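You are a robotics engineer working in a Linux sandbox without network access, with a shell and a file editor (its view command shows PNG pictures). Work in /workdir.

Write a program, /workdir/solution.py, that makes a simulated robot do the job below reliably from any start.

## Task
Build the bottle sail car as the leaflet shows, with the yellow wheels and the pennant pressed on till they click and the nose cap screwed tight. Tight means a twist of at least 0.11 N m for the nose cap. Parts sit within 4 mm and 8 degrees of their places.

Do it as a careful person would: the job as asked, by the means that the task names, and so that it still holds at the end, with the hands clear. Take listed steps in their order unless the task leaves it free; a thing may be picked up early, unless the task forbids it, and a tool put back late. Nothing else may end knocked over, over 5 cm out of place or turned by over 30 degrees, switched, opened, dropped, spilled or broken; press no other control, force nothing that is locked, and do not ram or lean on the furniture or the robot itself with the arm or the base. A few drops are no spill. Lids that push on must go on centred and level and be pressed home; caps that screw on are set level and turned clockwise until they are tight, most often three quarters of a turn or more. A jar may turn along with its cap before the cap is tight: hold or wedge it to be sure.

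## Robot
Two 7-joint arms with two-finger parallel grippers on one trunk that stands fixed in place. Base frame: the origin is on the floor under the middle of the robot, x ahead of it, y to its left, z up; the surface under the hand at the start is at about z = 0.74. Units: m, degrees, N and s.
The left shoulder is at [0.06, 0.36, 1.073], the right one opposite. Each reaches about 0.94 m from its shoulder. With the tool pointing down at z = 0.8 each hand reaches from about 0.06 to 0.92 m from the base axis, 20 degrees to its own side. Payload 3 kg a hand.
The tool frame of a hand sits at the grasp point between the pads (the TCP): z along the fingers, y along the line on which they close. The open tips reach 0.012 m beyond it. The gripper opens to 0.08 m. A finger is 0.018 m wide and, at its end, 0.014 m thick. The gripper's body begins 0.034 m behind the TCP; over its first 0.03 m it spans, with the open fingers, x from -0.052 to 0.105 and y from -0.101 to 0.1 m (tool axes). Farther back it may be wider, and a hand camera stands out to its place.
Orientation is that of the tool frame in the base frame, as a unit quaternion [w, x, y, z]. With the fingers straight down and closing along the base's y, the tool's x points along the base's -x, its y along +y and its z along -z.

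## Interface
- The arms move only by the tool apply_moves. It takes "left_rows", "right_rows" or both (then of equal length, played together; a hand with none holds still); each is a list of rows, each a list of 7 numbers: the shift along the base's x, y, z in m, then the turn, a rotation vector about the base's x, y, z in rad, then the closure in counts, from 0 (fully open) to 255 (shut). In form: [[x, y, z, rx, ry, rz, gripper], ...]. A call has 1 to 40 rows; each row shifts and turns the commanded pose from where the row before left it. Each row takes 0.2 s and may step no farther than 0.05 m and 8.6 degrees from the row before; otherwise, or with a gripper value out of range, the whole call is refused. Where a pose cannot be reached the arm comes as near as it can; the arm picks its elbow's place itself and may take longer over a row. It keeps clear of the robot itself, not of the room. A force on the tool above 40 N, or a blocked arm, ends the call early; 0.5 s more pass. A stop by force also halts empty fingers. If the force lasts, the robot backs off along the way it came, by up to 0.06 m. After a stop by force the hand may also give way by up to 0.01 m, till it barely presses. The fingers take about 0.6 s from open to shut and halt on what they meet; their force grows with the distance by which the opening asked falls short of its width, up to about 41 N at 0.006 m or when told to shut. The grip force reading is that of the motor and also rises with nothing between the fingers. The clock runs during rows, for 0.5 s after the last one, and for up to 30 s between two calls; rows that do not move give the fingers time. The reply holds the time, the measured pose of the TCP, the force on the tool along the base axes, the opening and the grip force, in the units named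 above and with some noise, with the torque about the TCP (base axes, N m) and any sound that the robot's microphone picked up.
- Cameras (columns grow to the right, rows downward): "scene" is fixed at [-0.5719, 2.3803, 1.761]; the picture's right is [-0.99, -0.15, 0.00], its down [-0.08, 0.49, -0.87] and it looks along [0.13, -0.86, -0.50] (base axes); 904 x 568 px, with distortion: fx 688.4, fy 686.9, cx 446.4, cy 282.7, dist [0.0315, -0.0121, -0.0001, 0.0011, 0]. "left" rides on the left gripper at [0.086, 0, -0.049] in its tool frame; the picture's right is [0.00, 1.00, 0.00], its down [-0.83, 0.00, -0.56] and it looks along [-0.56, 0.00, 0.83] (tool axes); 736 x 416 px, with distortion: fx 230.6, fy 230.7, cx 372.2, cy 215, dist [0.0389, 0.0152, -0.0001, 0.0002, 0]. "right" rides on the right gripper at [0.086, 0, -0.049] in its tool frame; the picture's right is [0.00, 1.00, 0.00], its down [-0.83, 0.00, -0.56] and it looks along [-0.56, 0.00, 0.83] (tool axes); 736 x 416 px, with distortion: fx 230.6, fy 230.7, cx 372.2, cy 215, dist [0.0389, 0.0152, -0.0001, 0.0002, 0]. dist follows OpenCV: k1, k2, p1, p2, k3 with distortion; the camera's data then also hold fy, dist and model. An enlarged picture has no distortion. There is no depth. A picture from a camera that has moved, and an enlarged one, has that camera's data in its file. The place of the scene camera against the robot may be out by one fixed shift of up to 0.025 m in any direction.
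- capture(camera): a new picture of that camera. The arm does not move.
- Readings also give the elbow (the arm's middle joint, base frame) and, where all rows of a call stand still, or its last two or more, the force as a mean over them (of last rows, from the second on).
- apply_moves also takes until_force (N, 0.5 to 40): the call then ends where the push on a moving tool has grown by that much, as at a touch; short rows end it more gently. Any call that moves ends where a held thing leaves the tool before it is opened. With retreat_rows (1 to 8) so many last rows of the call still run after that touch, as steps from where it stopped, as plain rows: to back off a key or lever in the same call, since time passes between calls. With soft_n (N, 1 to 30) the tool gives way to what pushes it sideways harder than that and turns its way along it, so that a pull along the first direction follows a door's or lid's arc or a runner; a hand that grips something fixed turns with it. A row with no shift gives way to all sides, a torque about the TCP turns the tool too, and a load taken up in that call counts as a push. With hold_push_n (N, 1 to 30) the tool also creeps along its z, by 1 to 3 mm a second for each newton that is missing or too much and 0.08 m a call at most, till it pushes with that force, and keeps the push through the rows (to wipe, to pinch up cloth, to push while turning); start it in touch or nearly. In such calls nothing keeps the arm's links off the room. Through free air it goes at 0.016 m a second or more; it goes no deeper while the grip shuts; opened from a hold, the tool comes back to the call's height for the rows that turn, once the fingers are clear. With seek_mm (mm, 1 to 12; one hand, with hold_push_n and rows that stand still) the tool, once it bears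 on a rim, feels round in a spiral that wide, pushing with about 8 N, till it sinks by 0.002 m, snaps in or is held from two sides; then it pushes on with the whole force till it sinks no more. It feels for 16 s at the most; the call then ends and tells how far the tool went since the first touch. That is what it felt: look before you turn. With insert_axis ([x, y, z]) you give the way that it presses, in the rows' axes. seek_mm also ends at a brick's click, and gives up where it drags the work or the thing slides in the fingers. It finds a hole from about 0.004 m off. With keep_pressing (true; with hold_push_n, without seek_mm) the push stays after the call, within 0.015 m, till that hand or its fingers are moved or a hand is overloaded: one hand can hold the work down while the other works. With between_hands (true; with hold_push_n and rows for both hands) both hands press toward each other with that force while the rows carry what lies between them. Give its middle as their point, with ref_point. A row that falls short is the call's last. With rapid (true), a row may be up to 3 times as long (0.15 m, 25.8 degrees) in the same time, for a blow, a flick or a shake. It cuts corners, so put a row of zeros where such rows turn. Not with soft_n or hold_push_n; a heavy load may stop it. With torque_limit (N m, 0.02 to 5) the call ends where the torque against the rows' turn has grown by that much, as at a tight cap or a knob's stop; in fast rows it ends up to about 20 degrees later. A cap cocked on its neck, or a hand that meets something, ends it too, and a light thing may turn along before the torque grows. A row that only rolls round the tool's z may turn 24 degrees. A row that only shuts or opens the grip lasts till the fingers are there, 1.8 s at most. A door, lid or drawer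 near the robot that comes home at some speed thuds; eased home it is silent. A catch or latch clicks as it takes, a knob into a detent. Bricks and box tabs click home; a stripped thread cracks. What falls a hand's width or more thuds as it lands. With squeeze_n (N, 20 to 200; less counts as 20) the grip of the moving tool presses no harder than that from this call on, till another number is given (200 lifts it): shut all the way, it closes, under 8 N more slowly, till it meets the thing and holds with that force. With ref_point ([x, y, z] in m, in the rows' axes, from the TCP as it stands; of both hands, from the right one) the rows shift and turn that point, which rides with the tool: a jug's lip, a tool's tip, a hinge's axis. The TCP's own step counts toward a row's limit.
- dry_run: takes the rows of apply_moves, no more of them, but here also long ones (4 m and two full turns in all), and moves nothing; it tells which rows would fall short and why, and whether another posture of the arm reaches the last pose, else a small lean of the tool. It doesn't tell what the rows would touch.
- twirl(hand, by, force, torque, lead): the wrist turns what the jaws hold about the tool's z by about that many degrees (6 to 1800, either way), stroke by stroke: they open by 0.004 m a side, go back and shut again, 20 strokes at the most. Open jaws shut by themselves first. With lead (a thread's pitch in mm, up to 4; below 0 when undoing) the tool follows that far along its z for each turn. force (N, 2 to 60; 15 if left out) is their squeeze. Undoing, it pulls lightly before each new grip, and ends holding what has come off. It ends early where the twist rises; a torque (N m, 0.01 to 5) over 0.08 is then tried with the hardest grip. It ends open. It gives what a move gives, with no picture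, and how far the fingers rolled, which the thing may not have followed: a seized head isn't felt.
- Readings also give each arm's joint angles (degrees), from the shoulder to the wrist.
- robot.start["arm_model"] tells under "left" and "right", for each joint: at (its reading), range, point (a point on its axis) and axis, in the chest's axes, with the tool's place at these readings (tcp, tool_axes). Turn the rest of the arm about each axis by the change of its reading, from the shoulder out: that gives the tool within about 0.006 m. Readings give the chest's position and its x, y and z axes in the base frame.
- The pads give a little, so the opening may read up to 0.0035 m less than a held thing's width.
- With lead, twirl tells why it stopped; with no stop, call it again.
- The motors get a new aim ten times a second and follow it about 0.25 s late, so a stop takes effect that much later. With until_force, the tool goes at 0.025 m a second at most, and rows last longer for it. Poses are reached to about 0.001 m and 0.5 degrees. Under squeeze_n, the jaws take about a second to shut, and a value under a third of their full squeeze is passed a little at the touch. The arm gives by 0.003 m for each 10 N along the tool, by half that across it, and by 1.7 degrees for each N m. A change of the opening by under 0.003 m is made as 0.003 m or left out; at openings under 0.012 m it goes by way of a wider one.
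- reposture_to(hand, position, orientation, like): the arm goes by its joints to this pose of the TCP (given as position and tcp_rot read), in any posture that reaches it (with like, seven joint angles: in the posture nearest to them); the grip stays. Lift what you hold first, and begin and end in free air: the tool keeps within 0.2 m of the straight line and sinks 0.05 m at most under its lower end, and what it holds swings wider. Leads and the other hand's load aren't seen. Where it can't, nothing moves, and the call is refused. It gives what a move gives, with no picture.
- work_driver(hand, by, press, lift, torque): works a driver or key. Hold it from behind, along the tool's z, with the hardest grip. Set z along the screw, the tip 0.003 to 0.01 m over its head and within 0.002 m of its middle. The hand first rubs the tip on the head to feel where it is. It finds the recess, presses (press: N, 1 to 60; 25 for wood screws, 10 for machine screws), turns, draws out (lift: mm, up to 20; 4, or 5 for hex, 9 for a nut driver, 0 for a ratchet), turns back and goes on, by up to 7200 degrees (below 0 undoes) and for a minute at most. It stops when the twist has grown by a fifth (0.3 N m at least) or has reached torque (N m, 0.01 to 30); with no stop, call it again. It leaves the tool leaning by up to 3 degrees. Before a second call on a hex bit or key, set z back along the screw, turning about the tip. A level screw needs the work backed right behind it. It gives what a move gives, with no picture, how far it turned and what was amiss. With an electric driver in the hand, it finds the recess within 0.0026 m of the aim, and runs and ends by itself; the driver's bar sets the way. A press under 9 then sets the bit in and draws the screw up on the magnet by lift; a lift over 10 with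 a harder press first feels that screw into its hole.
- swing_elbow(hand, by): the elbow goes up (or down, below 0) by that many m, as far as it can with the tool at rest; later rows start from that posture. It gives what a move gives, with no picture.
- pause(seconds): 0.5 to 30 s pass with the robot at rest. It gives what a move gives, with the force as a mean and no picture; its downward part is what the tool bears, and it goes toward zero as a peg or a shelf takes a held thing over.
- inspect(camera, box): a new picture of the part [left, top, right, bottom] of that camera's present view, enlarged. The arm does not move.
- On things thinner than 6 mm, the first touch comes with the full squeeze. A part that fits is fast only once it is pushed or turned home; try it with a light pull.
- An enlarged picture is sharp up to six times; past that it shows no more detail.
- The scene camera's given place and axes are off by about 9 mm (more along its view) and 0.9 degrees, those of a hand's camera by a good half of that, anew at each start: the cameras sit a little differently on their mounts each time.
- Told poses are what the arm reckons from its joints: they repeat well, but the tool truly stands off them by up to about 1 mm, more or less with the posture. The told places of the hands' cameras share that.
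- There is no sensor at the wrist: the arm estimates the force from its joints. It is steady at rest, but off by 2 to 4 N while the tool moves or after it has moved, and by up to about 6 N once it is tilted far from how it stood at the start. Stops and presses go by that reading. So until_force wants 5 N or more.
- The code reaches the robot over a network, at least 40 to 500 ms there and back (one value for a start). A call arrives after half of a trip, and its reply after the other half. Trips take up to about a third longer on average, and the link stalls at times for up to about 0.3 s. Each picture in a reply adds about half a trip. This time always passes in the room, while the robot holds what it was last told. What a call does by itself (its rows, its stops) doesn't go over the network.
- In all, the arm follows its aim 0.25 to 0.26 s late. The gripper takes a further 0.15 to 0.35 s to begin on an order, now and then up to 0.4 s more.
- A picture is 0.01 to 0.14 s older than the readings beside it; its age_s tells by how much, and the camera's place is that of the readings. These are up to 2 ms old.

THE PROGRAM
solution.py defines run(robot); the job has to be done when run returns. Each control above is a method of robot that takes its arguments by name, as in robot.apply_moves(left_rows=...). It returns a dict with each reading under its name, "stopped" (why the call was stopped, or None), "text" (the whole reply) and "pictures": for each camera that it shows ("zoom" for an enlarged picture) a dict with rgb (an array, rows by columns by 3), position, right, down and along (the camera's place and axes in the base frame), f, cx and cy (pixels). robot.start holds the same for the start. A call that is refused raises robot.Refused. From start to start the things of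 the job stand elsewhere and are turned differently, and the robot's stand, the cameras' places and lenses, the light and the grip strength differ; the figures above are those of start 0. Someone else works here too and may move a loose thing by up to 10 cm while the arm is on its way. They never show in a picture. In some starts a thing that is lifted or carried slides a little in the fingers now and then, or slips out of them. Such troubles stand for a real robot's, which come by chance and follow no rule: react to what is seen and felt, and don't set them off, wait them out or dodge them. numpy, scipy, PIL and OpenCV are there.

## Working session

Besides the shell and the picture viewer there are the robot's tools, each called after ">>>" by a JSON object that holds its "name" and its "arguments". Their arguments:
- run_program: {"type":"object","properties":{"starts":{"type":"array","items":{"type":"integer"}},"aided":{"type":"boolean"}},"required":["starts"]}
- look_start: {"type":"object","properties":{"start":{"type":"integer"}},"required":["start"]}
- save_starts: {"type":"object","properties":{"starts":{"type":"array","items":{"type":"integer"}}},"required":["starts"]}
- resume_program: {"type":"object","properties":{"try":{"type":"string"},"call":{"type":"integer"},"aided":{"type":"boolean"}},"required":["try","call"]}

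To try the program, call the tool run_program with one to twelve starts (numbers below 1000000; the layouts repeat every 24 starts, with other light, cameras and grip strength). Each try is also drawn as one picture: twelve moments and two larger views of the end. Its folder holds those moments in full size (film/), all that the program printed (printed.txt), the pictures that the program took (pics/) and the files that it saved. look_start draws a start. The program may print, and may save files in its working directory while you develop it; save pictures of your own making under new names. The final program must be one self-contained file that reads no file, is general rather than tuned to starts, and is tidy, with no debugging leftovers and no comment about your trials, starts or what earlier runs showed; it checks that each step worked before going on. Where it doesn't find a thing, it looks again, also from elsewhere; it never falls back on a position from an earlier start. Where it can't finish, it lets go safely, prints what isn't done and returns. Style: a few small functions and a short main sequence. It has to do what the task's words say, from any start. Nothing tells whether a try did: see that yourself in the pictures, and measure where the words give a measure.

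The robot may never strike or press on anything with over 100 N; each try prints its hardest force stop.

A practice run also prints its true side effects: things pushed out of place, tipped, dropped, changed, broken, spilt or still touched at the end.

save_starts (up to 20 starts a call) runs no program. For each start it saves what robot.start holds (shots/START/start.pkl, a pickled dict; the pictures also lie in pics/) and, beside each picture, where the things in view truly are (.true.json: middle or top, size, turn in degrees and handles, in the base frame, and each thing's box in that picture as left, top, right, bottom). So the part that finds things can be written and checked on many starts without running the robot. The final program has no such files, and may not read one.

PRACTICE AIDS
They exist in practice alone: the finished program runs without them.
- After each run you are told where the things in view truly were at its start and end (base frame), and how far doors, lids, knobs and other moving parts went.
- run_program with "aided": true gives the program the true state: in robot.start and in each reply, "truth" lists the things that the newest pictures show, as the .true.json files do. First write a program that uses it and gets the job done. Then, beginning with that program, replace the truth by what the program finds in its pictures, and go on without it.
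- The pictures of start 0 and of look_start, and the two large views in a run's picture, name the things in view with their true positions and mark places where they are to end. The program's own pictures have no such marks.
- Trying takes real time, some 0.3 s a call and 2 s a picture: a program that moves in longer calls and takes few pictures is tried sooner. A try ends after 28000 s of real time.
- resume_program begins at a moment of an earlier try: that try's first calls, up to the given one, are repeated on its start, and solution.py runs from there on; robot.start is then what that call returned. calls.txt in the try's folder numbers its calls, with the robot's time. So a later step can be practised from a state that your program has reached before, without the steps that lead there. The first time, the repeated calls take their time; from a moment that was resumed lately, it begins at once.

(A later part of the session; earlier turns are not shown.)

```bash
cd /workdir && cat src/e_planning.py src/f_measuring.py
```

```text
# ---------------------------------------------------------------- planning

MIDDLE = np.array([600.0, 0.0])  # where both hands reach best
OPENING = 18  # how much wider than a thing the jaws are when they come to it
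LOOKOUTS = [(440, 380, 1080, -20), (440, 380, 1080, 0), (480, 170, 1090, 0), (620, 440, 1090, -50), (760, 400, 1120, -90)]
STROKE = 40  # how far the cap can be turned at a time above the deck


def arm_balls(arm, postures):
    """The middles of balls, 62 mm in radius, that cover the wrist and the forearm."""
    _, points, axes = arm.forward(np.atleast_2d(postures))
    elbow, wrist = points[:, 3], points[:, 5]
    return np.stack([wrist + 55 * axes[:, 5], wrist - 55 * axes[:, 5]]
                    + [wrist + share * (elbow - wrist) for share in (0.25, 0.5, 0.75)], axis=1)


class Room:
    """Tells how far a hand, at some opening and with some load, would be from everything else."""

    def __init__(self, hand, width, load=(), ignore=(), extra=(), alone=False):
        self.hand, other = hand, hand.other
        ignore = [*hand.load, *ignore, *(other.load if alone else ())]
        things = [thing for thing in hand.cell.things if thing not in ignore] + list(extra)
        self.points = np.vstack([np.zeros(3)] + [thing.skin for thing in things])
        self.balls = np.zeros((1, 3))
        if not alone:
            self.points = np.vstack([self.points, moved(other.pose, hand_skin(round(other.width)))])
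            self.balls = arm_balls(other.arm, other.posture)[0]
        solids = fingers(round(width)) + HAND_BODY
        solids += [box(*np.c_[thing.kind.corners.min(axis=0), thing.kind.corners.max(axis=0)],
                       pose=inv(hand.pose) @ thing.pose) for thing in load]
        self.corners = np.vstack([solid.corners for solid in solids])
        self.planes = np.vstack([solid.planes for solid in solids])
        self.firsts = np.cumsum([0] + [len(solid.planes) for solid in solids[:-1]])
        self.tree = cKDTree(self.points)

    def at(self, tool, posture):
        corners, balls = moved(tool, self.corners), arm_balls(self.hand.arm, posture)[0]
        cell = self.hand.cell
        gap = min((corners[:, 2] - cell.floor(corners)).min(), balls[:, 2].min() - TABLE - 62,
                  cell.inset(corners)[1].min() - 10, cell.inset(balls)[1].min() - 72,
                  self.tree.query(balls, distance_upper_bound=120)[0].min() - 62,
                  np.linalg.norm(balls[:, None] - self.balls, axis=2).min() - 124)
        near = ((self.points > corners.min(axis=0) - 30) & (self.points < corners.max(axis=0) + 30)).all(axis=1)
        if gap > 0 and near.any():
            points = moved(inv(tool), self.points[near])
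            heights = self.planes[:, :3] @ points.T + self.planes[:, 3:]
            gap = min(gap, min(solid.max(axis=0).min() for solid in np.split(heights, self.firsts[1:])))
        return min(gap, 30.0)


@functools.lru_cache(None)
def hand_skin(width):
    return np.vstack([solid.skin(7) for solid in fingers(width) + HAND_BODY])


def joint_path(hand, start, posture, goal, goal_posture):
    """Tool poses, a row apart, that take the joints evenly from one posture to another."""
    tools = hand.arm.forward(np.linspace(posture, goal_posture, 80))[0]
    slips = np.linspace(step_between(tools[0], start), step_between(tools[-1], goal), 80)
    path = [start]
    for tool in map(stepped, tools, slips):
        if max(gap_between(path[-1], tool) / (32, 6.3)) > 1:
            path += line(path[-1], tool, 48, 8.4)
    return path[1:] + line(path[-1], goal)


def route(hand, goal):
    """A clear way to a pose: back along the fingers and up as far as need be, across by the joints, and down."""
    room, ends = Room(hand, hand.width, hand.load), np.array([hand.pose, goal])
    postures, strains = hand.arm.solve(ends)
    gaps = np.minimum([room.at(hand.pose, hand.posture), room.at(goal, postures[1])], 10) - 1
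    for height, back in itertools.product((0, 30, 80, 150, 230, 320), (0, 50)):
        backs = ends @ shift(z=-back)
        tops = [shift(z=max(0, backs[:, 2, 3].min() + height - pose[2, 3])) @ pose for pose in backs]
        postures, strains = hand.arm.solve(tops)
        postures[0] = hand.arm.solve(tops[0], hand.posture)[0][0]
        if np.isinf(strains[1]):
            continue
        path = line(ends[0], backs[0], 30) + line(backs[0], tops[0], 30) + tops[:1]
        path += joint_path(hand, tops[0], postures[0], tops[1], postures[1])
        path += tops[1:] + line(tops[1], backs[1], 30) + line(backs[1], goal, 30)
        checks = np.array([pose for a, b in zip(path, path[1:]) for pose in line(a, b, 20)])
        aways = np.linalg.norm(checks[:, None, :2, 3] - ends[:, :2, 3], axis=2)
        margins = (gaps + 0.15 * (aways - 20).clip(0)).min(axis=1).clip(max=22)
        if all(room.at(*check) >= margin for *check, margin in zip(checks, hand.arm.solve(checks)[0], margins)):
            return path
    return None


def travel(hand, goal):
    path = route(hand, goal)
    if path is None:
        raise Trouble(f"the {hand.side} hand has no clear way")
    stop = hand.follow(path + [goal] * 2)
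    if stop or max(gap_between(hand.pose, goal) / (4, 2)) > 1:
        raise Trouble(f"the {hand.side} hand did not arrive: {stop}")


def park(hand, lookout=LOOKOUTS[0]):
    """Takes a hand out of the way, to where its camera overlooks the table."""
    x, y, z, towards = lookout
    outward = 1 if hand.side == "left" else -1
    goal = pointing((x, y * outward, z), towards * outward, 10, camera_over=False)
    if max(gap_between(hand.pose, goal)) > 4:
        travel(hand, goal)


def vantages(hand, point, distance, avoid=(), elevations=(30, 45, 65), targets=()):
    """Poses from which the camera sees a point, the best first: unblocked and unlike the eyes to avoid."""
    tools = []
    for azimuth, elevation, off_axis in itertools.product(range(0, 360, 20), elevations, (10, 30, 50)):
        frame = shift(*point) @ turn(z=azimuth) @ turn(y=elevation - 90 + off_axis) @ DOWN
        tools.append(frame @ turn(y=-off_axis) @ shift(z=-distance) @ turn(y=off_axis) @ shift(*-place_of(LENS)))
    postures, costs = hand.arm.solve(tools)
    eyes = place_of(np.array(tools) @ LENS)
    costs += np.abs(postures - hand.posture).max(axis=1) / 400
    for eye in avoid:
        costs += 2 * ((eyes - point) @ unit(eye - point) / distance) ** 2
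    bodies = [body for thing in hand.cell.things if thing not in targets for body in thing.bodies()]
    bodies += [(solid, hand.other.pose) for solid in fingers(round(hand.other.width)) + HAND_BODY]
    marks = point + 8 * np.vstack([np.eye(3), -np.eye(3)[:2]])
    room = Room(hand, hand.width, hand.load)
    usable = [i for i in np.argsort(costs)[:60] if costs[i] < np.inf and room.at(tools[i], postures[i]) > 20]
    for i in usable:
        costs[i] += 3 * np.any([solid.hides(moved(inv(pose), eyes[i]), moved(inv(pose), marks))
                                for solid, pose in bodies], axis=0).mean()
    return [tools[i] for i in sorted(usable, key=costs.__getitem__)]


def take_vantage(hand, point, distance, **wishes):
    """Brings the camera to a place from where it sees a point. Tells whether there was one."""
    for tool in vantages(hand, point, distance, **wishes)[:4]:
        if route(hand, tool):
            travel(hand, tool)
            return True
    return False


Grip = collections.namedtuple("Grip", "tool width cost")
Plan = collections.namedtuple("Plan", "cost hand width start end pose", defaults=(None,) * 5)


@functools.lru_cache(None)
def grips(kind):
    """The ways to hold a part with nothing but the pads touching it: the tool's pose in the part's frame."""
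    ways = [Grip(shift(*middle) @ swung(np.eye(4), Y, closing) @ turn(y=tilt) @ turn(z=flip) @ shift(aside, 0, -back),
                 width, 0.04 * (back + abs(aside)) + 0.1 * rank)
            for rank, (middle, closing, width) in enumerate(kind.pinches) for tilt in range(0, 360, 10)
            for flip in ((0,) if kind.spins else (0, 180))
            for aside, back in ((0, 0), (0, 4), (0, 8), (3, 2), (-3, 2), (6, 7), (-6, 7))]
    return [grip for grip in ways if all(solid.distance(moved(inv(grip.tool), kind.skin)).min() > 1.4
                                         for solid in fingers(grip.width + 4) + HAND_BODY)]


def alike_poses(kind, pose):
    """The poses in which a part would look and sit the same."""
    if not kind.spins:
        return np.array([pose])
    level = heading(pose[2, :2]) if abs(pose[2, 2]) < 0.99 else 0
    return np.array([pose @ turn(z=level + spin) for spin in range(0, 360, 15)])


class Reach:
    """What it costs to have a hand on a thing at some pose, for each of the thing's grips.

    There the jaws are wider than the thing by opening, and the tool is near the pose like, if that is given.
    The empty hand comes and goes along its fingers, the thing along way. The car may by then be in car_pose.
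    """

    def __init__(self, hand, thing, pose, opening=OPENING, like=None, way=Z, car_pose=None):
        self.hand, self.pose, self.way = hand, pose, way
        self.grips = [Grip(inv(thing.offset), round(hand.width), 0)] if thing.carrier is hand else grips(thing.kind)
        car = [] if car_pose is None else list(hand.cell.built.values())
        extra = [Thing(each.kind, car_pose @ inv(car[0].pose) @ each.pose) for each in car]
        self.tools = alike_poses(thing.kind, pose)[None] @ np.array([grip.tool for grip in self.grips])[:, None]
        tilts = np.degrees(np.arccos(-self.tools[..., 2, 2].clip(-1, 1)))
        corners = np.vstack([solid.corners for solid in fingers(0) + HAND_BODY])
        usable = (tilts < 65) & ((self.tools[..., 2, :3] @ corners.T).min(axis=2) + self.tools[..., 2, 3] > TABLE)
        if like is not None:
            usable &= np.linalg.norm(place_of(self.tools) - place_of(like), axis=2) < 12
            usable &= (self.tools[..., :3, :3] * like[:3, :3]).sum(axis=(2, 3)) > 1 + 2 * np.cos(np.radians(12))
        self.costs = np.where(usable, 0.3 * (tilts / 45) ** 2 + 2 * self.tools[..., 2, 1] ** 2, np.inf)
        self.unsolved, self.postures = usable, np.zeros((*tilts.shape, 7))
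        self.rooms = functools.lru_cache(None)(lambda width: [
            Room(hand, min(80, width + opening), ignore=[thing] + car, extra=extra + left, alone=True)
            for left in ([Thing(thing.kind, pose)], [])])
        self.best = functools.lru_cache(None)(self.best)

    def least(self, wanted=False):
        """A lower bound on the cost of each grip. For the wanted grips it includes the arm's strain."""
        fresh = self.unsolved & np.reshape(wanted, (-1, 1))
        if fresh.any():
            self.postures[fresh], strains = self.hand.arm.solve(self.tools[fresh])
            self.costs[fresh] += strains
            self.unsolved &= ~fresh
        return self.costs.min(axis=1)

    def best(self, index):
        """The cost of a grip with the room round it taken into account, and the tool's pose for it."""
        best, rooms = (np.inf, None), self.rooms(self.grips[index].width)
        for spin in np.argsort(self.costs[index]):
            cost, tool, posture = self.costs[index, spin], self.tools[index, spin], self.postures[index, spin]
            if cost >= best[0]:
                break
            gap = rooms[0].at(tool, posture)
            cost += 0.25 * max(0, 4 - gap)
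            if gap > 0.8 and cost < best[0] and all(room.at(shift(*out * way) @ tool, posture) > 0.8 for out in (10, 25, 45)
                                                    for room, way in zip(rooms, (-tool[:3, 2], self.way))):
                best = cost, tool
        return best


def plan_grip(start, end):
    """The cheapest grip that serves at both reaches."""
    own = np.array([grip.cost for grip in start.grips])
    bounds, best = start.least() + end.least(), Plan(np.inf)
    bounds = own + start.least(bounds < np.inf) + end.least(bounds < np.inf)
    for index in np.argsort(bounds):
        if bounds[index] >= best.cost:
            break
        if start.best(index)[0] < np.inf:
            (first, pick), (second, place) = start.best(index), end.best(index)
            if own[index] + first + second < best.cost:
                best = Plan(own[index] + first + second, start.hand, start.grips[index].width, pick, place, end.pose)
    return best


def cheapest(plans):
    return min(plans, key=lambda plan: plan.cost, default=Plan(np.inf))


def group_points(cell, thing):
    """Points on a thing and on all that rides on it, in its own frame."""
    return moved(inv(thing.pose), np.vstack([np.r_[each.corners, each.skin] for each in cell.group(thing)]))


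def settled(cell, thing, pose):
    """The pose that a thing takes, with all that rides on it, when it is set on the table like this."""
    points = group_points(cell, thing)
    if len(points) > len(thing.kind.corners) + len(thing.kind.skin):
        planes = ConvexHull(points).equations
        depths = -(planes[:, :3] @ thing.kind.middle + planes[:, 3]) / (planes[:, :3] @ -pose[2, :3]).clip(min=1e-6)
        pose = swung(pose, planes[depths.argmin(), :3], -Z)
    return shift(z=cell.floor(moved(pose, thing.kind.middle)) - moved(pose, points)[:, 2].min()) @ pose


def footing(cell, feet, others):
    """How much room there is round footprints (the last axis but one) before other points or the table's rim."""
    feet = np.concatenate([feet[..., :2], 0 * feet[..., :1]], axis=-1)
    gaps = cKDTree(others * (1, 1, 0)).query(feet, distance_upper_bound=150)[0]
    return np.min([gaps, *cell.inset(feet)], axis=0).min(axis=-1)


def free_spots(cell, thing, up, yaw, near=MIDDLE, keep_out=np.zeros((0, 3))):
    """Some places, well apart, where a thing can rest turned so with room round it: a cost and the pose."""
    pose = turn(z=yaw) @ swung(np.eye(4), up, Z) @ shift(*-thing.kind.middle)
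    points = moved(pose, group_points(cell, thing))
    foot, height = np.unique((points[:, :2] / 12).round(), axis=0) * 12, np.ptp(points[:, 2])
    others = np.vstack([other.skin for other in cell.things if other is not thing and not other.rides(thing)]
                       + [keep_out[keep_out[:, 2] < TABLE + height + 40]])
    places = np.array(list(itertools.product(range(440, 840, 15), range(-600, 700, 15))), float)
    places = places[np.linalg.norm(places - near, axis=1) < 450]
    gaps, wanted = footing(cell, places[:, None] + foot, others), 60 + height / 2
    costs = np.linalg.norm(places - near, axis=1) / 250 + 1.8 * (1 - gaps / wanted).clip(0)
    costs[gaps < 14] = np.inf
    for _ in range(5):
        if costs.min() < np.inf:
            place = places[costs.argmin()]
            yield costs.min(), settled(cell, thing, shift(*place) @ pose)
            costs[np.linalg.norm(places - place, axis=1) < 70] = np.inf


def stops_for(cell, thing, ups, **wishes):
    """Free spots for a thing, in each way that it can rest and be turned, the best first."""
    stops = [stop for up in ups for yaw in ((0,) if thing.kind.spins and abs(up[2]) == 1 else range(0, 360, 30))
             for stop in free_spots(cell, thing, up, yaw, **wishes)]
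    return sorted(stops, key=lambda stop: stop[0])


def plan_regrip(cell, thing, starts, ends):
    """Where to set a thing down on the way, so that it can be taken anew with a grip that suits one of the ends."""
    best = Plan(np.inf)
    for cost, pose in stops_for(cell, thing, thing.kind.stops):
        if cost + 1.5 >= best.cost:
            break
        there = functools.lru_cache(None)(lambda hand: Reach(hand, thing, pose))
        cost += cheapest(plan_grip(there(end.hand), end) for end in ends).cost
        if cost < best.cost:
            plan = cheapest(plan_grip(start, there(start.hand)) for start in starts)
            best = cheapest([best, plan._replace(cost=plan.cost + cost)])
    return best


def work_tools(cell, seats):
    """The hands' poses at the car while some seats are filled, in the chassis' frame."""
    tools = []
    for seat in seats:
        hand = getattr(cell, seat.side)
        pose = seat.pose if seat.base == "chassis" else SEATS[seat.base].pose @ seat.pose
        motions = [np.eye(4), shift(z=seat.stroke + 15)]
        if seat.kind is CAP:
            motions += [turn(z=STROKE / 2), turn(z=-STROKE / 2)]
        tools += [(hand, pose @ motion @ inv(pose) @ seat.tool) for motion in motions] + [(hand.other, seat.hold)]
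    return tools


def plan_work_place(cell, seats, yaw):
    """Where the car is to stand while some seats are filled, the room taken up there, and the loose parts in it."""
    tools, car = work_tools(cell, seats), cell.group(cell.car)
    loose = [thing for thing in cell.things if thing.kind in KIT[3:] and thing not in car and not holder_of(cell, thing)]
    body = box((-100, 100), (-44, 44), (-21, 36)).skin(12)
    area = np.vstack([body] + [moved(tool, hand_skin(50)) for _, tool in tools])
    present = shift(*place_of(cell.car.pose)[:2], TABLE + 21) @ turn(z=heading(cell.car.pose[:3, 0]))
    poses = np.array([shift(x, y, TABLE + 21) @ turn(z=yaw + extra) for x in range(520, 800, 20)
                      for y in range(-160, 200, 20) for extra in range(-30, 31, 15)] + [present])
    gaps = footing(cell, np.array([moved(pose, body[body[:, 2] < -20]) for pose in poses]),
                   np.vstack([thing.skin for thing in cell.things if thing not in loose + car]))
    usable = (gaps > 10) & (cell.floor(place_of(poses)) == TABLE)
    poses, tree = poses[usable], cKDTree(area)
    solved = [hand.arm.solve(poses @ tool) for hand, tool in tools]
    in_way = [[thing for thing in loose if tree.query(moved(inv(pose), thing.corners[::3]), distance_upper_bound=40)[0]
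               .min() < 5 + thing.kind.radius / 3] for pose in poses]
    costs = (1 - gaps[usable] / 30).clip(0) + 2 * np.mean([strains for _, strains in solved], axis=0)
    costs += 0.4 * np.array([len(things) for things in in_way]) + 0.8 * (poses != present).any(axis=(1, 2))
    rooms = {hand: Room(hand, 60, ignore=loose + car, alone=True) for hand in cell.hands}
    best = np.inf, None
    for i in np.argsort(costs):
        if costs[i] >= best[0]:
            break
        gap = min(rooms[hand].at(poses[i] @ tool, postures[i]) for (hand, tool), (postures, _) in zip(tools, solved))
        if gap > 2:
            best = min(best, (costs[i] + max(0, 1 - gap / 8), i))
    if best[1] is None:
        raise Trouble("there is no place to work on the car")
    return poses[best[1]], moved(poses[best[1]], area), in_way[best[1]]


# ---------------------------------------------------------------- measuring

FLAT, RESTING, LEANING = np.array([[10, 10, 0.03, 0.02, 0.02, 10], [8, 8, 1, 0.7, 0.7, 10], [8, 8, 5, 10, 10, 10]])
PLAY = {AXLE: [0.25, 0.25, 3, 0.3, 0.3, 0], BOTTLE: [0.5, 0.5, 2, 0.5, 0.5, 0], MAST: [0.2, 0.2, 0.5, 1, 1, 0]}


def family(thing):
    """A thing and the parts that it rides on."""
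    return [thing] + (family(thing.carrier) if isinstance(thing.carrier, Thing) else [])


def doubt(thing):
    """A frame, and how far a thing may be off along and about its axes."""
    if thing.carrier is None:
        return shift(*thing.middle), RESTING
    if isinstance(thing.carrier, Hand):
        return thing.carrier.pose, np.array([4, 1, 4, 2, 6, 2])
    return thing.pose, np.array(PLAY.get(thing.kind, [0.3, 0.3, 1, 0.5, 0.5, 1]))


def measure(hands, things, points=None):
    """Fits things to a new picture from each of the hands. The first one has to be found, and the rest together."""
    views = [hand.view(things[0].corners if points is None else points) for hand in hands]
    _, hits = fit({thing: doubt(thing) for thing in things}, views, hands[0].cell.things, (2, 5, 12), views[1:],
                  hands[-1].play)
    for thing, some in zip(things, (hits[0], np.concatenate([[]] + hits[1:]))):
        if some.sum() < 0.4 * max(len(some), 15):
            raise Trouble(f"the {thing.kind.name} is not where it was")


def calibrate(hand, distances, elevations):
    """Finds how the camera sits on the hand, from several views of the chassis."""
    cell, car, views = hand.cell, hand.cell.car, []
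    for distance in distances:
        eyes = [place_of(view.camera) for view in views]
        if take_vantage(hand, car.middle, distance, avoid=eyes, elevations=elevations, targets=[car]):
            views.append(hand.view(car.corners, 10 + 2 * hand.play[2]))
            car.pose = settled(cell, car, swung(car.pose, Z, Z))
            fit({car: (shift(*car.middle), FLAT)}, views, cell.things, (4, 12, 30), views, UNTRUED)
            if (agreement(views[-1], car, cell.things) or 0) < 0.45:
                raise Trouble("the chassis is not where it was")
    if len(views) < len(distances) - 1:
        raise Trouble(f"the {hand.side} camera finds no view of the chassis")
    hand.mount, hand.play = inv(views[0].told) @ views[0].camera, TRUED
    park(hand)


def misfit(thing, pose):
    """How far a thing is from a pose: distance and angle, leaving aside any spin that doesn't show."""
    return gap_between(thing.pose, spun_like(thing.kind, pose, thing.pose))


def spun_like(kind, pose, model):
    """A pose that is as good as the given one and turned as nearly as can be like the model."""
    if not kind.spins:
        return pose
    turned = swung(model, Z, pose[:3, 2])
    return shift(*place_of(pose) - place_of(turned)) @ turned


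def tool_for(thing, pose, near):
    """The tool's pose, near a given one, that brings a held thing into a pose."""
    return spun_like(thing.kind, pose, near @ thing.offset) @ inv(thing.offset)
```

```bash
cd /workdir && cat src/g_finding.py src/h_handling.py
```

```text
# ---------------------------------------------------------------- finding

def lattice(xs, ys, z):
    return np.stack(np.broadcast_arrays(*np.meshgrid(xs, ys, indexing="ij"), z), axis=-1)


def balance(hand):
    """Sets a camera's gains so that the table's top has its own tint and a middling brightness."""
    view = hand.view()
    rgb = view.sample(view.rgb, lattice(range(600, 1000, 8), hand.eye[1] + np.arange(-300, 300, 8), TABLE))
    rgb = rgb[np.ptp(rgb, axis=-1) < 0.3 * rgb.max(axis=-1)]
    hand.gains = hand.gains * TABLE_TINT / np.median(rgb, axis=0)


def find_table(cell, views):
    """Finds the table's near edge and its ends by the strip of wood along that edge."""
    ys, best = np.arange(-1100, 1100, 10.0), 0
    for yaw in np.arange(-8, 8.1, 0.5):
        grid = moved(turn(z=yaw), lattice(np.arange(380, 720, 2.0), ys, TABLE - 6))
        rgb = np.array([view.sample(view.rgb, grid) for view in views])
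        warmth = (rgb[..., 0] - rgb[..., 2]) / (rgb.sum(axis=-1) + 0.05)
        strip = (warmth - np.maximum(np.roll(warmth, 7, axis=1), np.roll(warmth, -7, axis=1))).max(axis=0)
        strip = np.max([np.roll(strip, k, axis=0) for k in range(-2, 3)], axis=0).clip(0, 0.05)
        row = strip.sum(axis=1).argmax()
        if strip[row].sum() > best:
            best, run = strip[row].sum(), np.cumsum(strip[row] - 0.012)
            last = (run - np.minimum.accumulate(run)).argmax()
            first = run[:last + 1].argmin()
            cell.table = turn(z=yaw) @ shift(380 + 2 * row, (ys[first] + ys[last]) / 2)
            cell.table_half = (ys[last] - ys[first]) / 2


def find_leaflet(cell, views):
    """Finds the leaflet: a slanting sheet that is brighter than the table round its foot."""
    rim = [(0, y, 0) for y in range(-200, 201, 20)] + [(z / 2, y, z) for z in range(20, 120, 20) for y in (-212, 212)]
    inward = np.array([(5, 0, 10) if z == 0 else (0, -np.sign(y) * 10, 0) for _, y, z in rim])
    seen = [evidence(cell, view, "paper", 1) for view in views]
    places, best = lattice(range(650, 1250, 8), range(-400, 400, 8), TABLE).reshape(-1, 1, 3), (0, None)
    for yaw in range(-39, 40, 3):
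        inner, outer = (places + moved(turn(z=yaw), rim + side * inward) for side in (0.7, -1.5))
        scores = sum((view.sample(image, inner).clip(0) * view.sample(-image, outer).clip(0)).mean(axis=1)
                     for view, image in zip(views, seen))
        if scores.max() > best[0]:
            best = scores.max(), shift(*places[scores.argmax(), 0]) @ turn(z=yaw)
    if best[0] > 0.04:
        cell.things.append(Thing(LEAFLET, best[1]))


def evidence(cell, view, colour, shrink):
    """How pixels speak for (up to 0.5) or against a colour; 0 where hands or known things account for them."""
    known = [body for thing in cell.things for body in thing.bodies() if body[0].colour in (colour, "paper")]
    covered = cv2.dilate(view.paint(view.blockers + known, shrink), np.ones((3, 3)), iterations=1 + (shrink == 1))
    return (cv2.resize(view.mask(colour), covered.shape[::-1], interpolation=cv2.INTER_AREA) - 0.5) * (1 - covered)


def patches(cell, views, colour):
    """The places on the table where a colour shows, the largest first, each with the hand that saw it."""
    found = []
    for hand, view in zip(cell.hands, views):
        shown = (evidence(cell, view, colour, 1) > 0).astype(np.uint8)
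        _, _, stats, middles = cv2.connectedComponentsWithStats(shown)
        for size, middle in zip(stats[1:, cv2.CC_STAT_AREA], middles[1:]):
            place = view.at_height(middle, TABLE + 40)
            if size > 3 and min(cell.inset(place)) > -20 and place[0] < 1100:
                found.append((size * view.scale(place) ** 0.5 * hand.sees(place), hand, place))
    return [each[1:] for each in sorted(found, key=lambda each: -each[0])]


def guesses(cell, thing, up, view, place):
    """The two likeliest poses in which a thing, resting so, would account for the colour seen round a place."""
    kind, shrink, found = thing.kind, 4, []
    pad = int(min(0.4 * kind.radius + 8, 45) * view.scale(place) / shrink) + 1
    seen, pixel = np.pad(evidence(cell, view, kind.colour, shrink), pad), view.pixels(place)
    rest = settled(cell, thing, swung(np.eye(4), up, Z))
    height, margin = moved(rest, kind.spot)[2] - cell.floor(moved(rest, kind.middle)), 25 * (up is kind.stand)

    def stood(yaw, pixel):
        spot = view.at_height(pixel, cell.floor(view.at_height(pixel, TABLE + 4 + height), margin) + height)
        return shift(*spot) @ turn(z=yaw) @ shift(*-moved(rest, kind.spot)) @ rest

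    for yaw in range(0, 1 if kind.spins and abs(up[2]) == 1 else 180 if kind is BOARD else 360, 15):
        thing.pose = stood(yaw, pixel)
        shape = view.paint([body for each in cell.group(thing) for body in each.bodies()], shrink, kind.colour)
        _, overlap, _, corner = cv2.minMaxLoc(cv2.matchTemplate(seen, shape, cv2.TM_CCORR))
        thing.pose = stood(yaw, pixel + shrink * (np.array(corner) - pad))
        if overlap > 1 and min(cell.inset(thing.middle)) > 20 and (up is not kind.stand or holder_of(cell, thing)):
            found.append((overlap * Match(view, thing, 3, thing.bodies()).support() ** 2, thing.pose))
    return sorted(found, key=lambda each: -each[0])[:2]


def holder_of(cell, thing):
    """The holder, in a list, if the thing is posed as it would stand in one."""
    kind = thing.kind
    if kind.holder and cell.floor(thing.middle, 25) > TABLE and angle_between(thing.pose[2, :3], kind.stand) < 8:
        return [Thing(kind.holder, swung(thing.pose, kind.stand, Z))]
    return []


def recognise(cell, things, hand, place):
    """Takes a close look at a place. If one of the things is there, gives it its pose and returns it."""
    margin = 1.4 * max(thing.kind.radius for thing in things) + 15
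    views, fitted = [hand.view(place, margin)], []
    for thing in {thing.kind: thing for thing in things}.values():
        found = [(merit * odds ** 5, odds, pose) for up, odds in thing.kind.rests
                 for merit, pose in guesses(cell, thing, up, views[0], place)]
        for _, odds, guess in sorted(found, key=lambda each: -each[0])[:4]:
            thing.pose = guess
            holder = holder_of(cell, thing)
            if not fitted and hand.other.sees(thing.middle):
                views.append(hand.other.view(thing.middle, margin + 20))
            for size, favour in [(RESTING, 1)] + [(LEANING, 0.88)] * (not holder):
                thing.pose = guess
                support, _ = fit({thing: (shift(*thing.middle), size)}, views, cell.things + holder, (3, 10),
                                 views[1:], np.maximum(hand.play, hand.other.play))
                fitted.append((support * odds * favour, thing, thing.pose))
    if fitted:
        _, thing, thing.pose = max(fitted, key=lambda each: each[0])
        if ((agreement(views[0], thing, cell.things + holder_of(cell, thing)) or 0) > 0.55
                and all(np.linalg.norm(other.middle - thing.middle) > 30 for other in cell.all(thing.kind))):
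            return thing
    return None


def find(cell, colour, views):
    """Looks for the lost things of one colour in both hands' pictures of the table, and takes note of them."""
    tried = []
    while (things := [thing for thing in cell.lost if thing.kind.colour == colour]) and len(tried) < 7:
        untried = [(hand, place) for hand, place in patches(cell, views, colour)
                   if all(seer is not hand or np.linalg.norm(place - spot) > 15 for seer, spot in tried)]
        if not untried:
            break
        tried.append(untried[0])
        if thing := recognise(cell, things, *untried[0]):
            cell.lost.remove(thing)
            cell.things += cell.group(thing) + holder_of(cell, thing)


def still_there(cell, thing):
    """Checks on a thing from afar, and follows it if it has shifted a little."""
    before = thing.pose
    for hand in sorted(cell.hands, key=lambda hand: np.linalg.norm(hand.eye - thing.middle)):
        if hand.sees(thing.middle):
            view = hand.view(thing.corners)
            fit({thing: doubt(thing)}, [view], cell.things, (3, 8), (), hand.play)
            found = (agreement(view, thing, cell.things) or 0) > 0.55
            if not found or max(misfit(thing, before)) < 4:
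                thing.pose = before
            if found:
                return True
    return False


def survey(cell, kit=KIT):
    """Checks on the loose things and looks for lost ones, from one lookout after another."""
    for lookout in LOOKOUTS:
        for hand in cell.hands:
            park(hand, lookout)
        for thing in [thing for thing in cell.things if thing.kind in kit[2:] and thing not in cell.group(cell.car)[1:]]:
            if lookout is LOOKOUTS[0] and not still_there(cell, thing):
                cell.lose(thing)
        colours = [kind.colour for kind in kit if any(thing.kind is kind for thing in cell.lost)]
        views = [hand.view() for hand in cell.hands if colours]
        for colour in dict.fromkeys(colours):
            find(cell, colour, views)
        if not any(thing.kind in kit for thing in cell.lost):
            return
    raise Trouble("out of sight: " + ", ".join(thing.kind.name for thing in cell.lost if thing.kind in kit))


def look_round(cell):
    """Finds the table and the leaflet afresh, and forgets where everything else was."""
    for hand in cell.hands:
        park(hand, LOOKOUTS[1])
        balance(hand)
    for thing in [thing for thing in cell.things if thing.kind in KIT]:
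        cell.lose(thing)
    cell.things, views = [], [hand.view() for hand in cell.hands]
    find_table(cell, views)
    find_leaflet(cell, views)


def get_bearings(cell):
    """Calibrates the cameras, at first from high up and then, with everything found, from close by."""
    for kit, distances, elevations in ((KIT[:3], (400, 380, 360, 340), (55, 70)),
                                       (KIT, (320, 300, 280, 170, 150), (30, 45, 65))):
        look_round(cell)
        survey(cell, kit)
        for hand in cell.hands:
            calibrate(hand, distances, elevations)


# ---------------------------------------------------------------- handling

def grasp(plan, thing):
    """Shuts the jaws on a thing. Tells False if a close look shows that the plan has to be made anew."""
    hand, expected = plan.hand, thing.pose
    if hand.other.closure < 255:
        park(hand.other)
    hand.set_jaws(min(80, plan.width + OPENING))
    travel(hand, plan.start @ shift(z=-45))
    measure([hand], family(thing))
    if max(misfit(thing, expected) / (4, 4)) > 1:
        return False
    tool = spun_like(thing.kind, thing.pose, expected) @ inv(expected) @ plan.start
    hand.go(tool @ shift(z=-20))
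    if hand.go(tool, 4, until_force=8) and gap_between(hand.pose, tool)[0] > 3:
        raise Trouble(f"the fingers met something at the {thing.kind.name}")
    hand.set_jaws(0, squeeze_n=20 if thing.kind is BOTTLE else 200)
    if abs(hand.width + 1 - plan.width) > 4:
        raise Trouble(f"the jaws missed the {thing.kind.name}")
    return True


def lift(hand, thing):
    thing.ride(hand)
    if hand.go(shift(z=40) @ hand.pose, 8):
        raise Trouble(f"the {thing.kind.name} did not come up")
    measure([hand], [thing])


def let_go(hand, opening=12):
    """Opens the jaws and draws the hand back."""
    for thing in hand.load:
        if thing.carrier is hand:
            thing.ride(None)
    hand.way_back = None
    hand.set_jaws(min(80, hand.width + opening))
    hand.go(hand.pose @ shift(z=-45), 10)


def put(plan, thing):
    """Sets a held thing down."""
    hand = plan.hand
    travel(hand, shift(z=30) @ tool_for(thing, plan.pose, plan.end))
    measure([hand], [thing])
    tool = tool_for(thing, plan.pose, hand.pose)
    tips = moved(tool, hand_skin(round(hand.width + 12)))
    tool[2, 3] += max(0, 3 - (tips[:, 2] - hand.cell.floor(tips)).min())
    hand.go(shift(z=5) @ tool, 10)
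    hand.go(shift(z=-0.5) @ tool, 2, until_force=7)
    let_go(hand)
    measure([hand], [thing])


def free_hands(cell):
    return [hand for hand in cell.hands if not hand.load]


def fetch(cell, thing, wanted):
    """Gets a thing into a hand with a grip that suits one of the wanted reaches, by way of the table if need be."""
    for _ in range(6):
        starts, ends = {hand: Reach(hand, thing, thing.pose) for hand in free_hands(cell)}, wanted()
        direct = cheapest(plan_grip(starts[end.hand], end) for end in ends)
        plan = direct if direct.cost < np.inf else plan_regrip(cell, thing, starts.values(), ends)
        if plan.cost == np.inf:
            break
        if grasp(plan, thing):
            lift(plan.hand, thing)
            if plan is direct:
                return plan
            put(plan, thing)
    raise Trouble(f"no grip on the {thing.kind.name} serves")


def move(cell, thing, poses):
    """Sets a thing down in the handiest of some poses."""
    put(fetch(cell, thing, lambda: [Reach(hand, thing, pose) for hand in free_hands(cell) for pose in poses]), thing)


def make_room(cell, names, yaw):
    """Chooses where the car is to stand for some steps and clears that place. Returns the car's pose there."""
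    pose, area, in_way = plan_work_place(cell, [SEATS[name] for name in names], yaw)
    for thing in in_way:
        near = (thing.middle[:2] + (MIDDLE[0], np.copysign(450, thing.middle[1] - pose[1, 3]))) / 2
        up = max(thing.kind.stops, key=lambda up: unit(up) @ thing.pose[2, :3])
        move(cell, thing, [spot for _, spot in stops_for(cell, thing, [up], near=near, keep_out=area)[:8]])
    return pose


def station(cell, names, yaw):
    """Has the car stand where there is room for some steps."""
    pose = make_room(cell, names, yaw)
    if max(gap_between(swung(cell.car.pose, Z, Z), pose) / (25, 4)) > 1 or cell.car.pose[2, 2] < 0.9:
        move(cell, cell.car, [settled(cell, cell.car, pose)])


def hold(thing, ways):
    """Takes hold of a part of the car, with a grip that serves at both reaches of one of the ways."""
    for _ in range(3):
        plan = cheapest(plan_grip(*way) for way in ways())
        if plan.cost < np.inf and grasp(plan, thing):
            return plan
    raise Trouble(f"the {thing.kind.name} can't be held")


def hold_like(hand, thing, like):
    """Takes hold of a part of the car with a tool pose given in the chassis' frame."""
    def ways():
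        tool = hand.cell.car.pose @ like
        return [[Reach(hand, thing, thing.pose, like=tool, way=-tool[:3, 2])] * 2]

    return hold(thing, ways)
```

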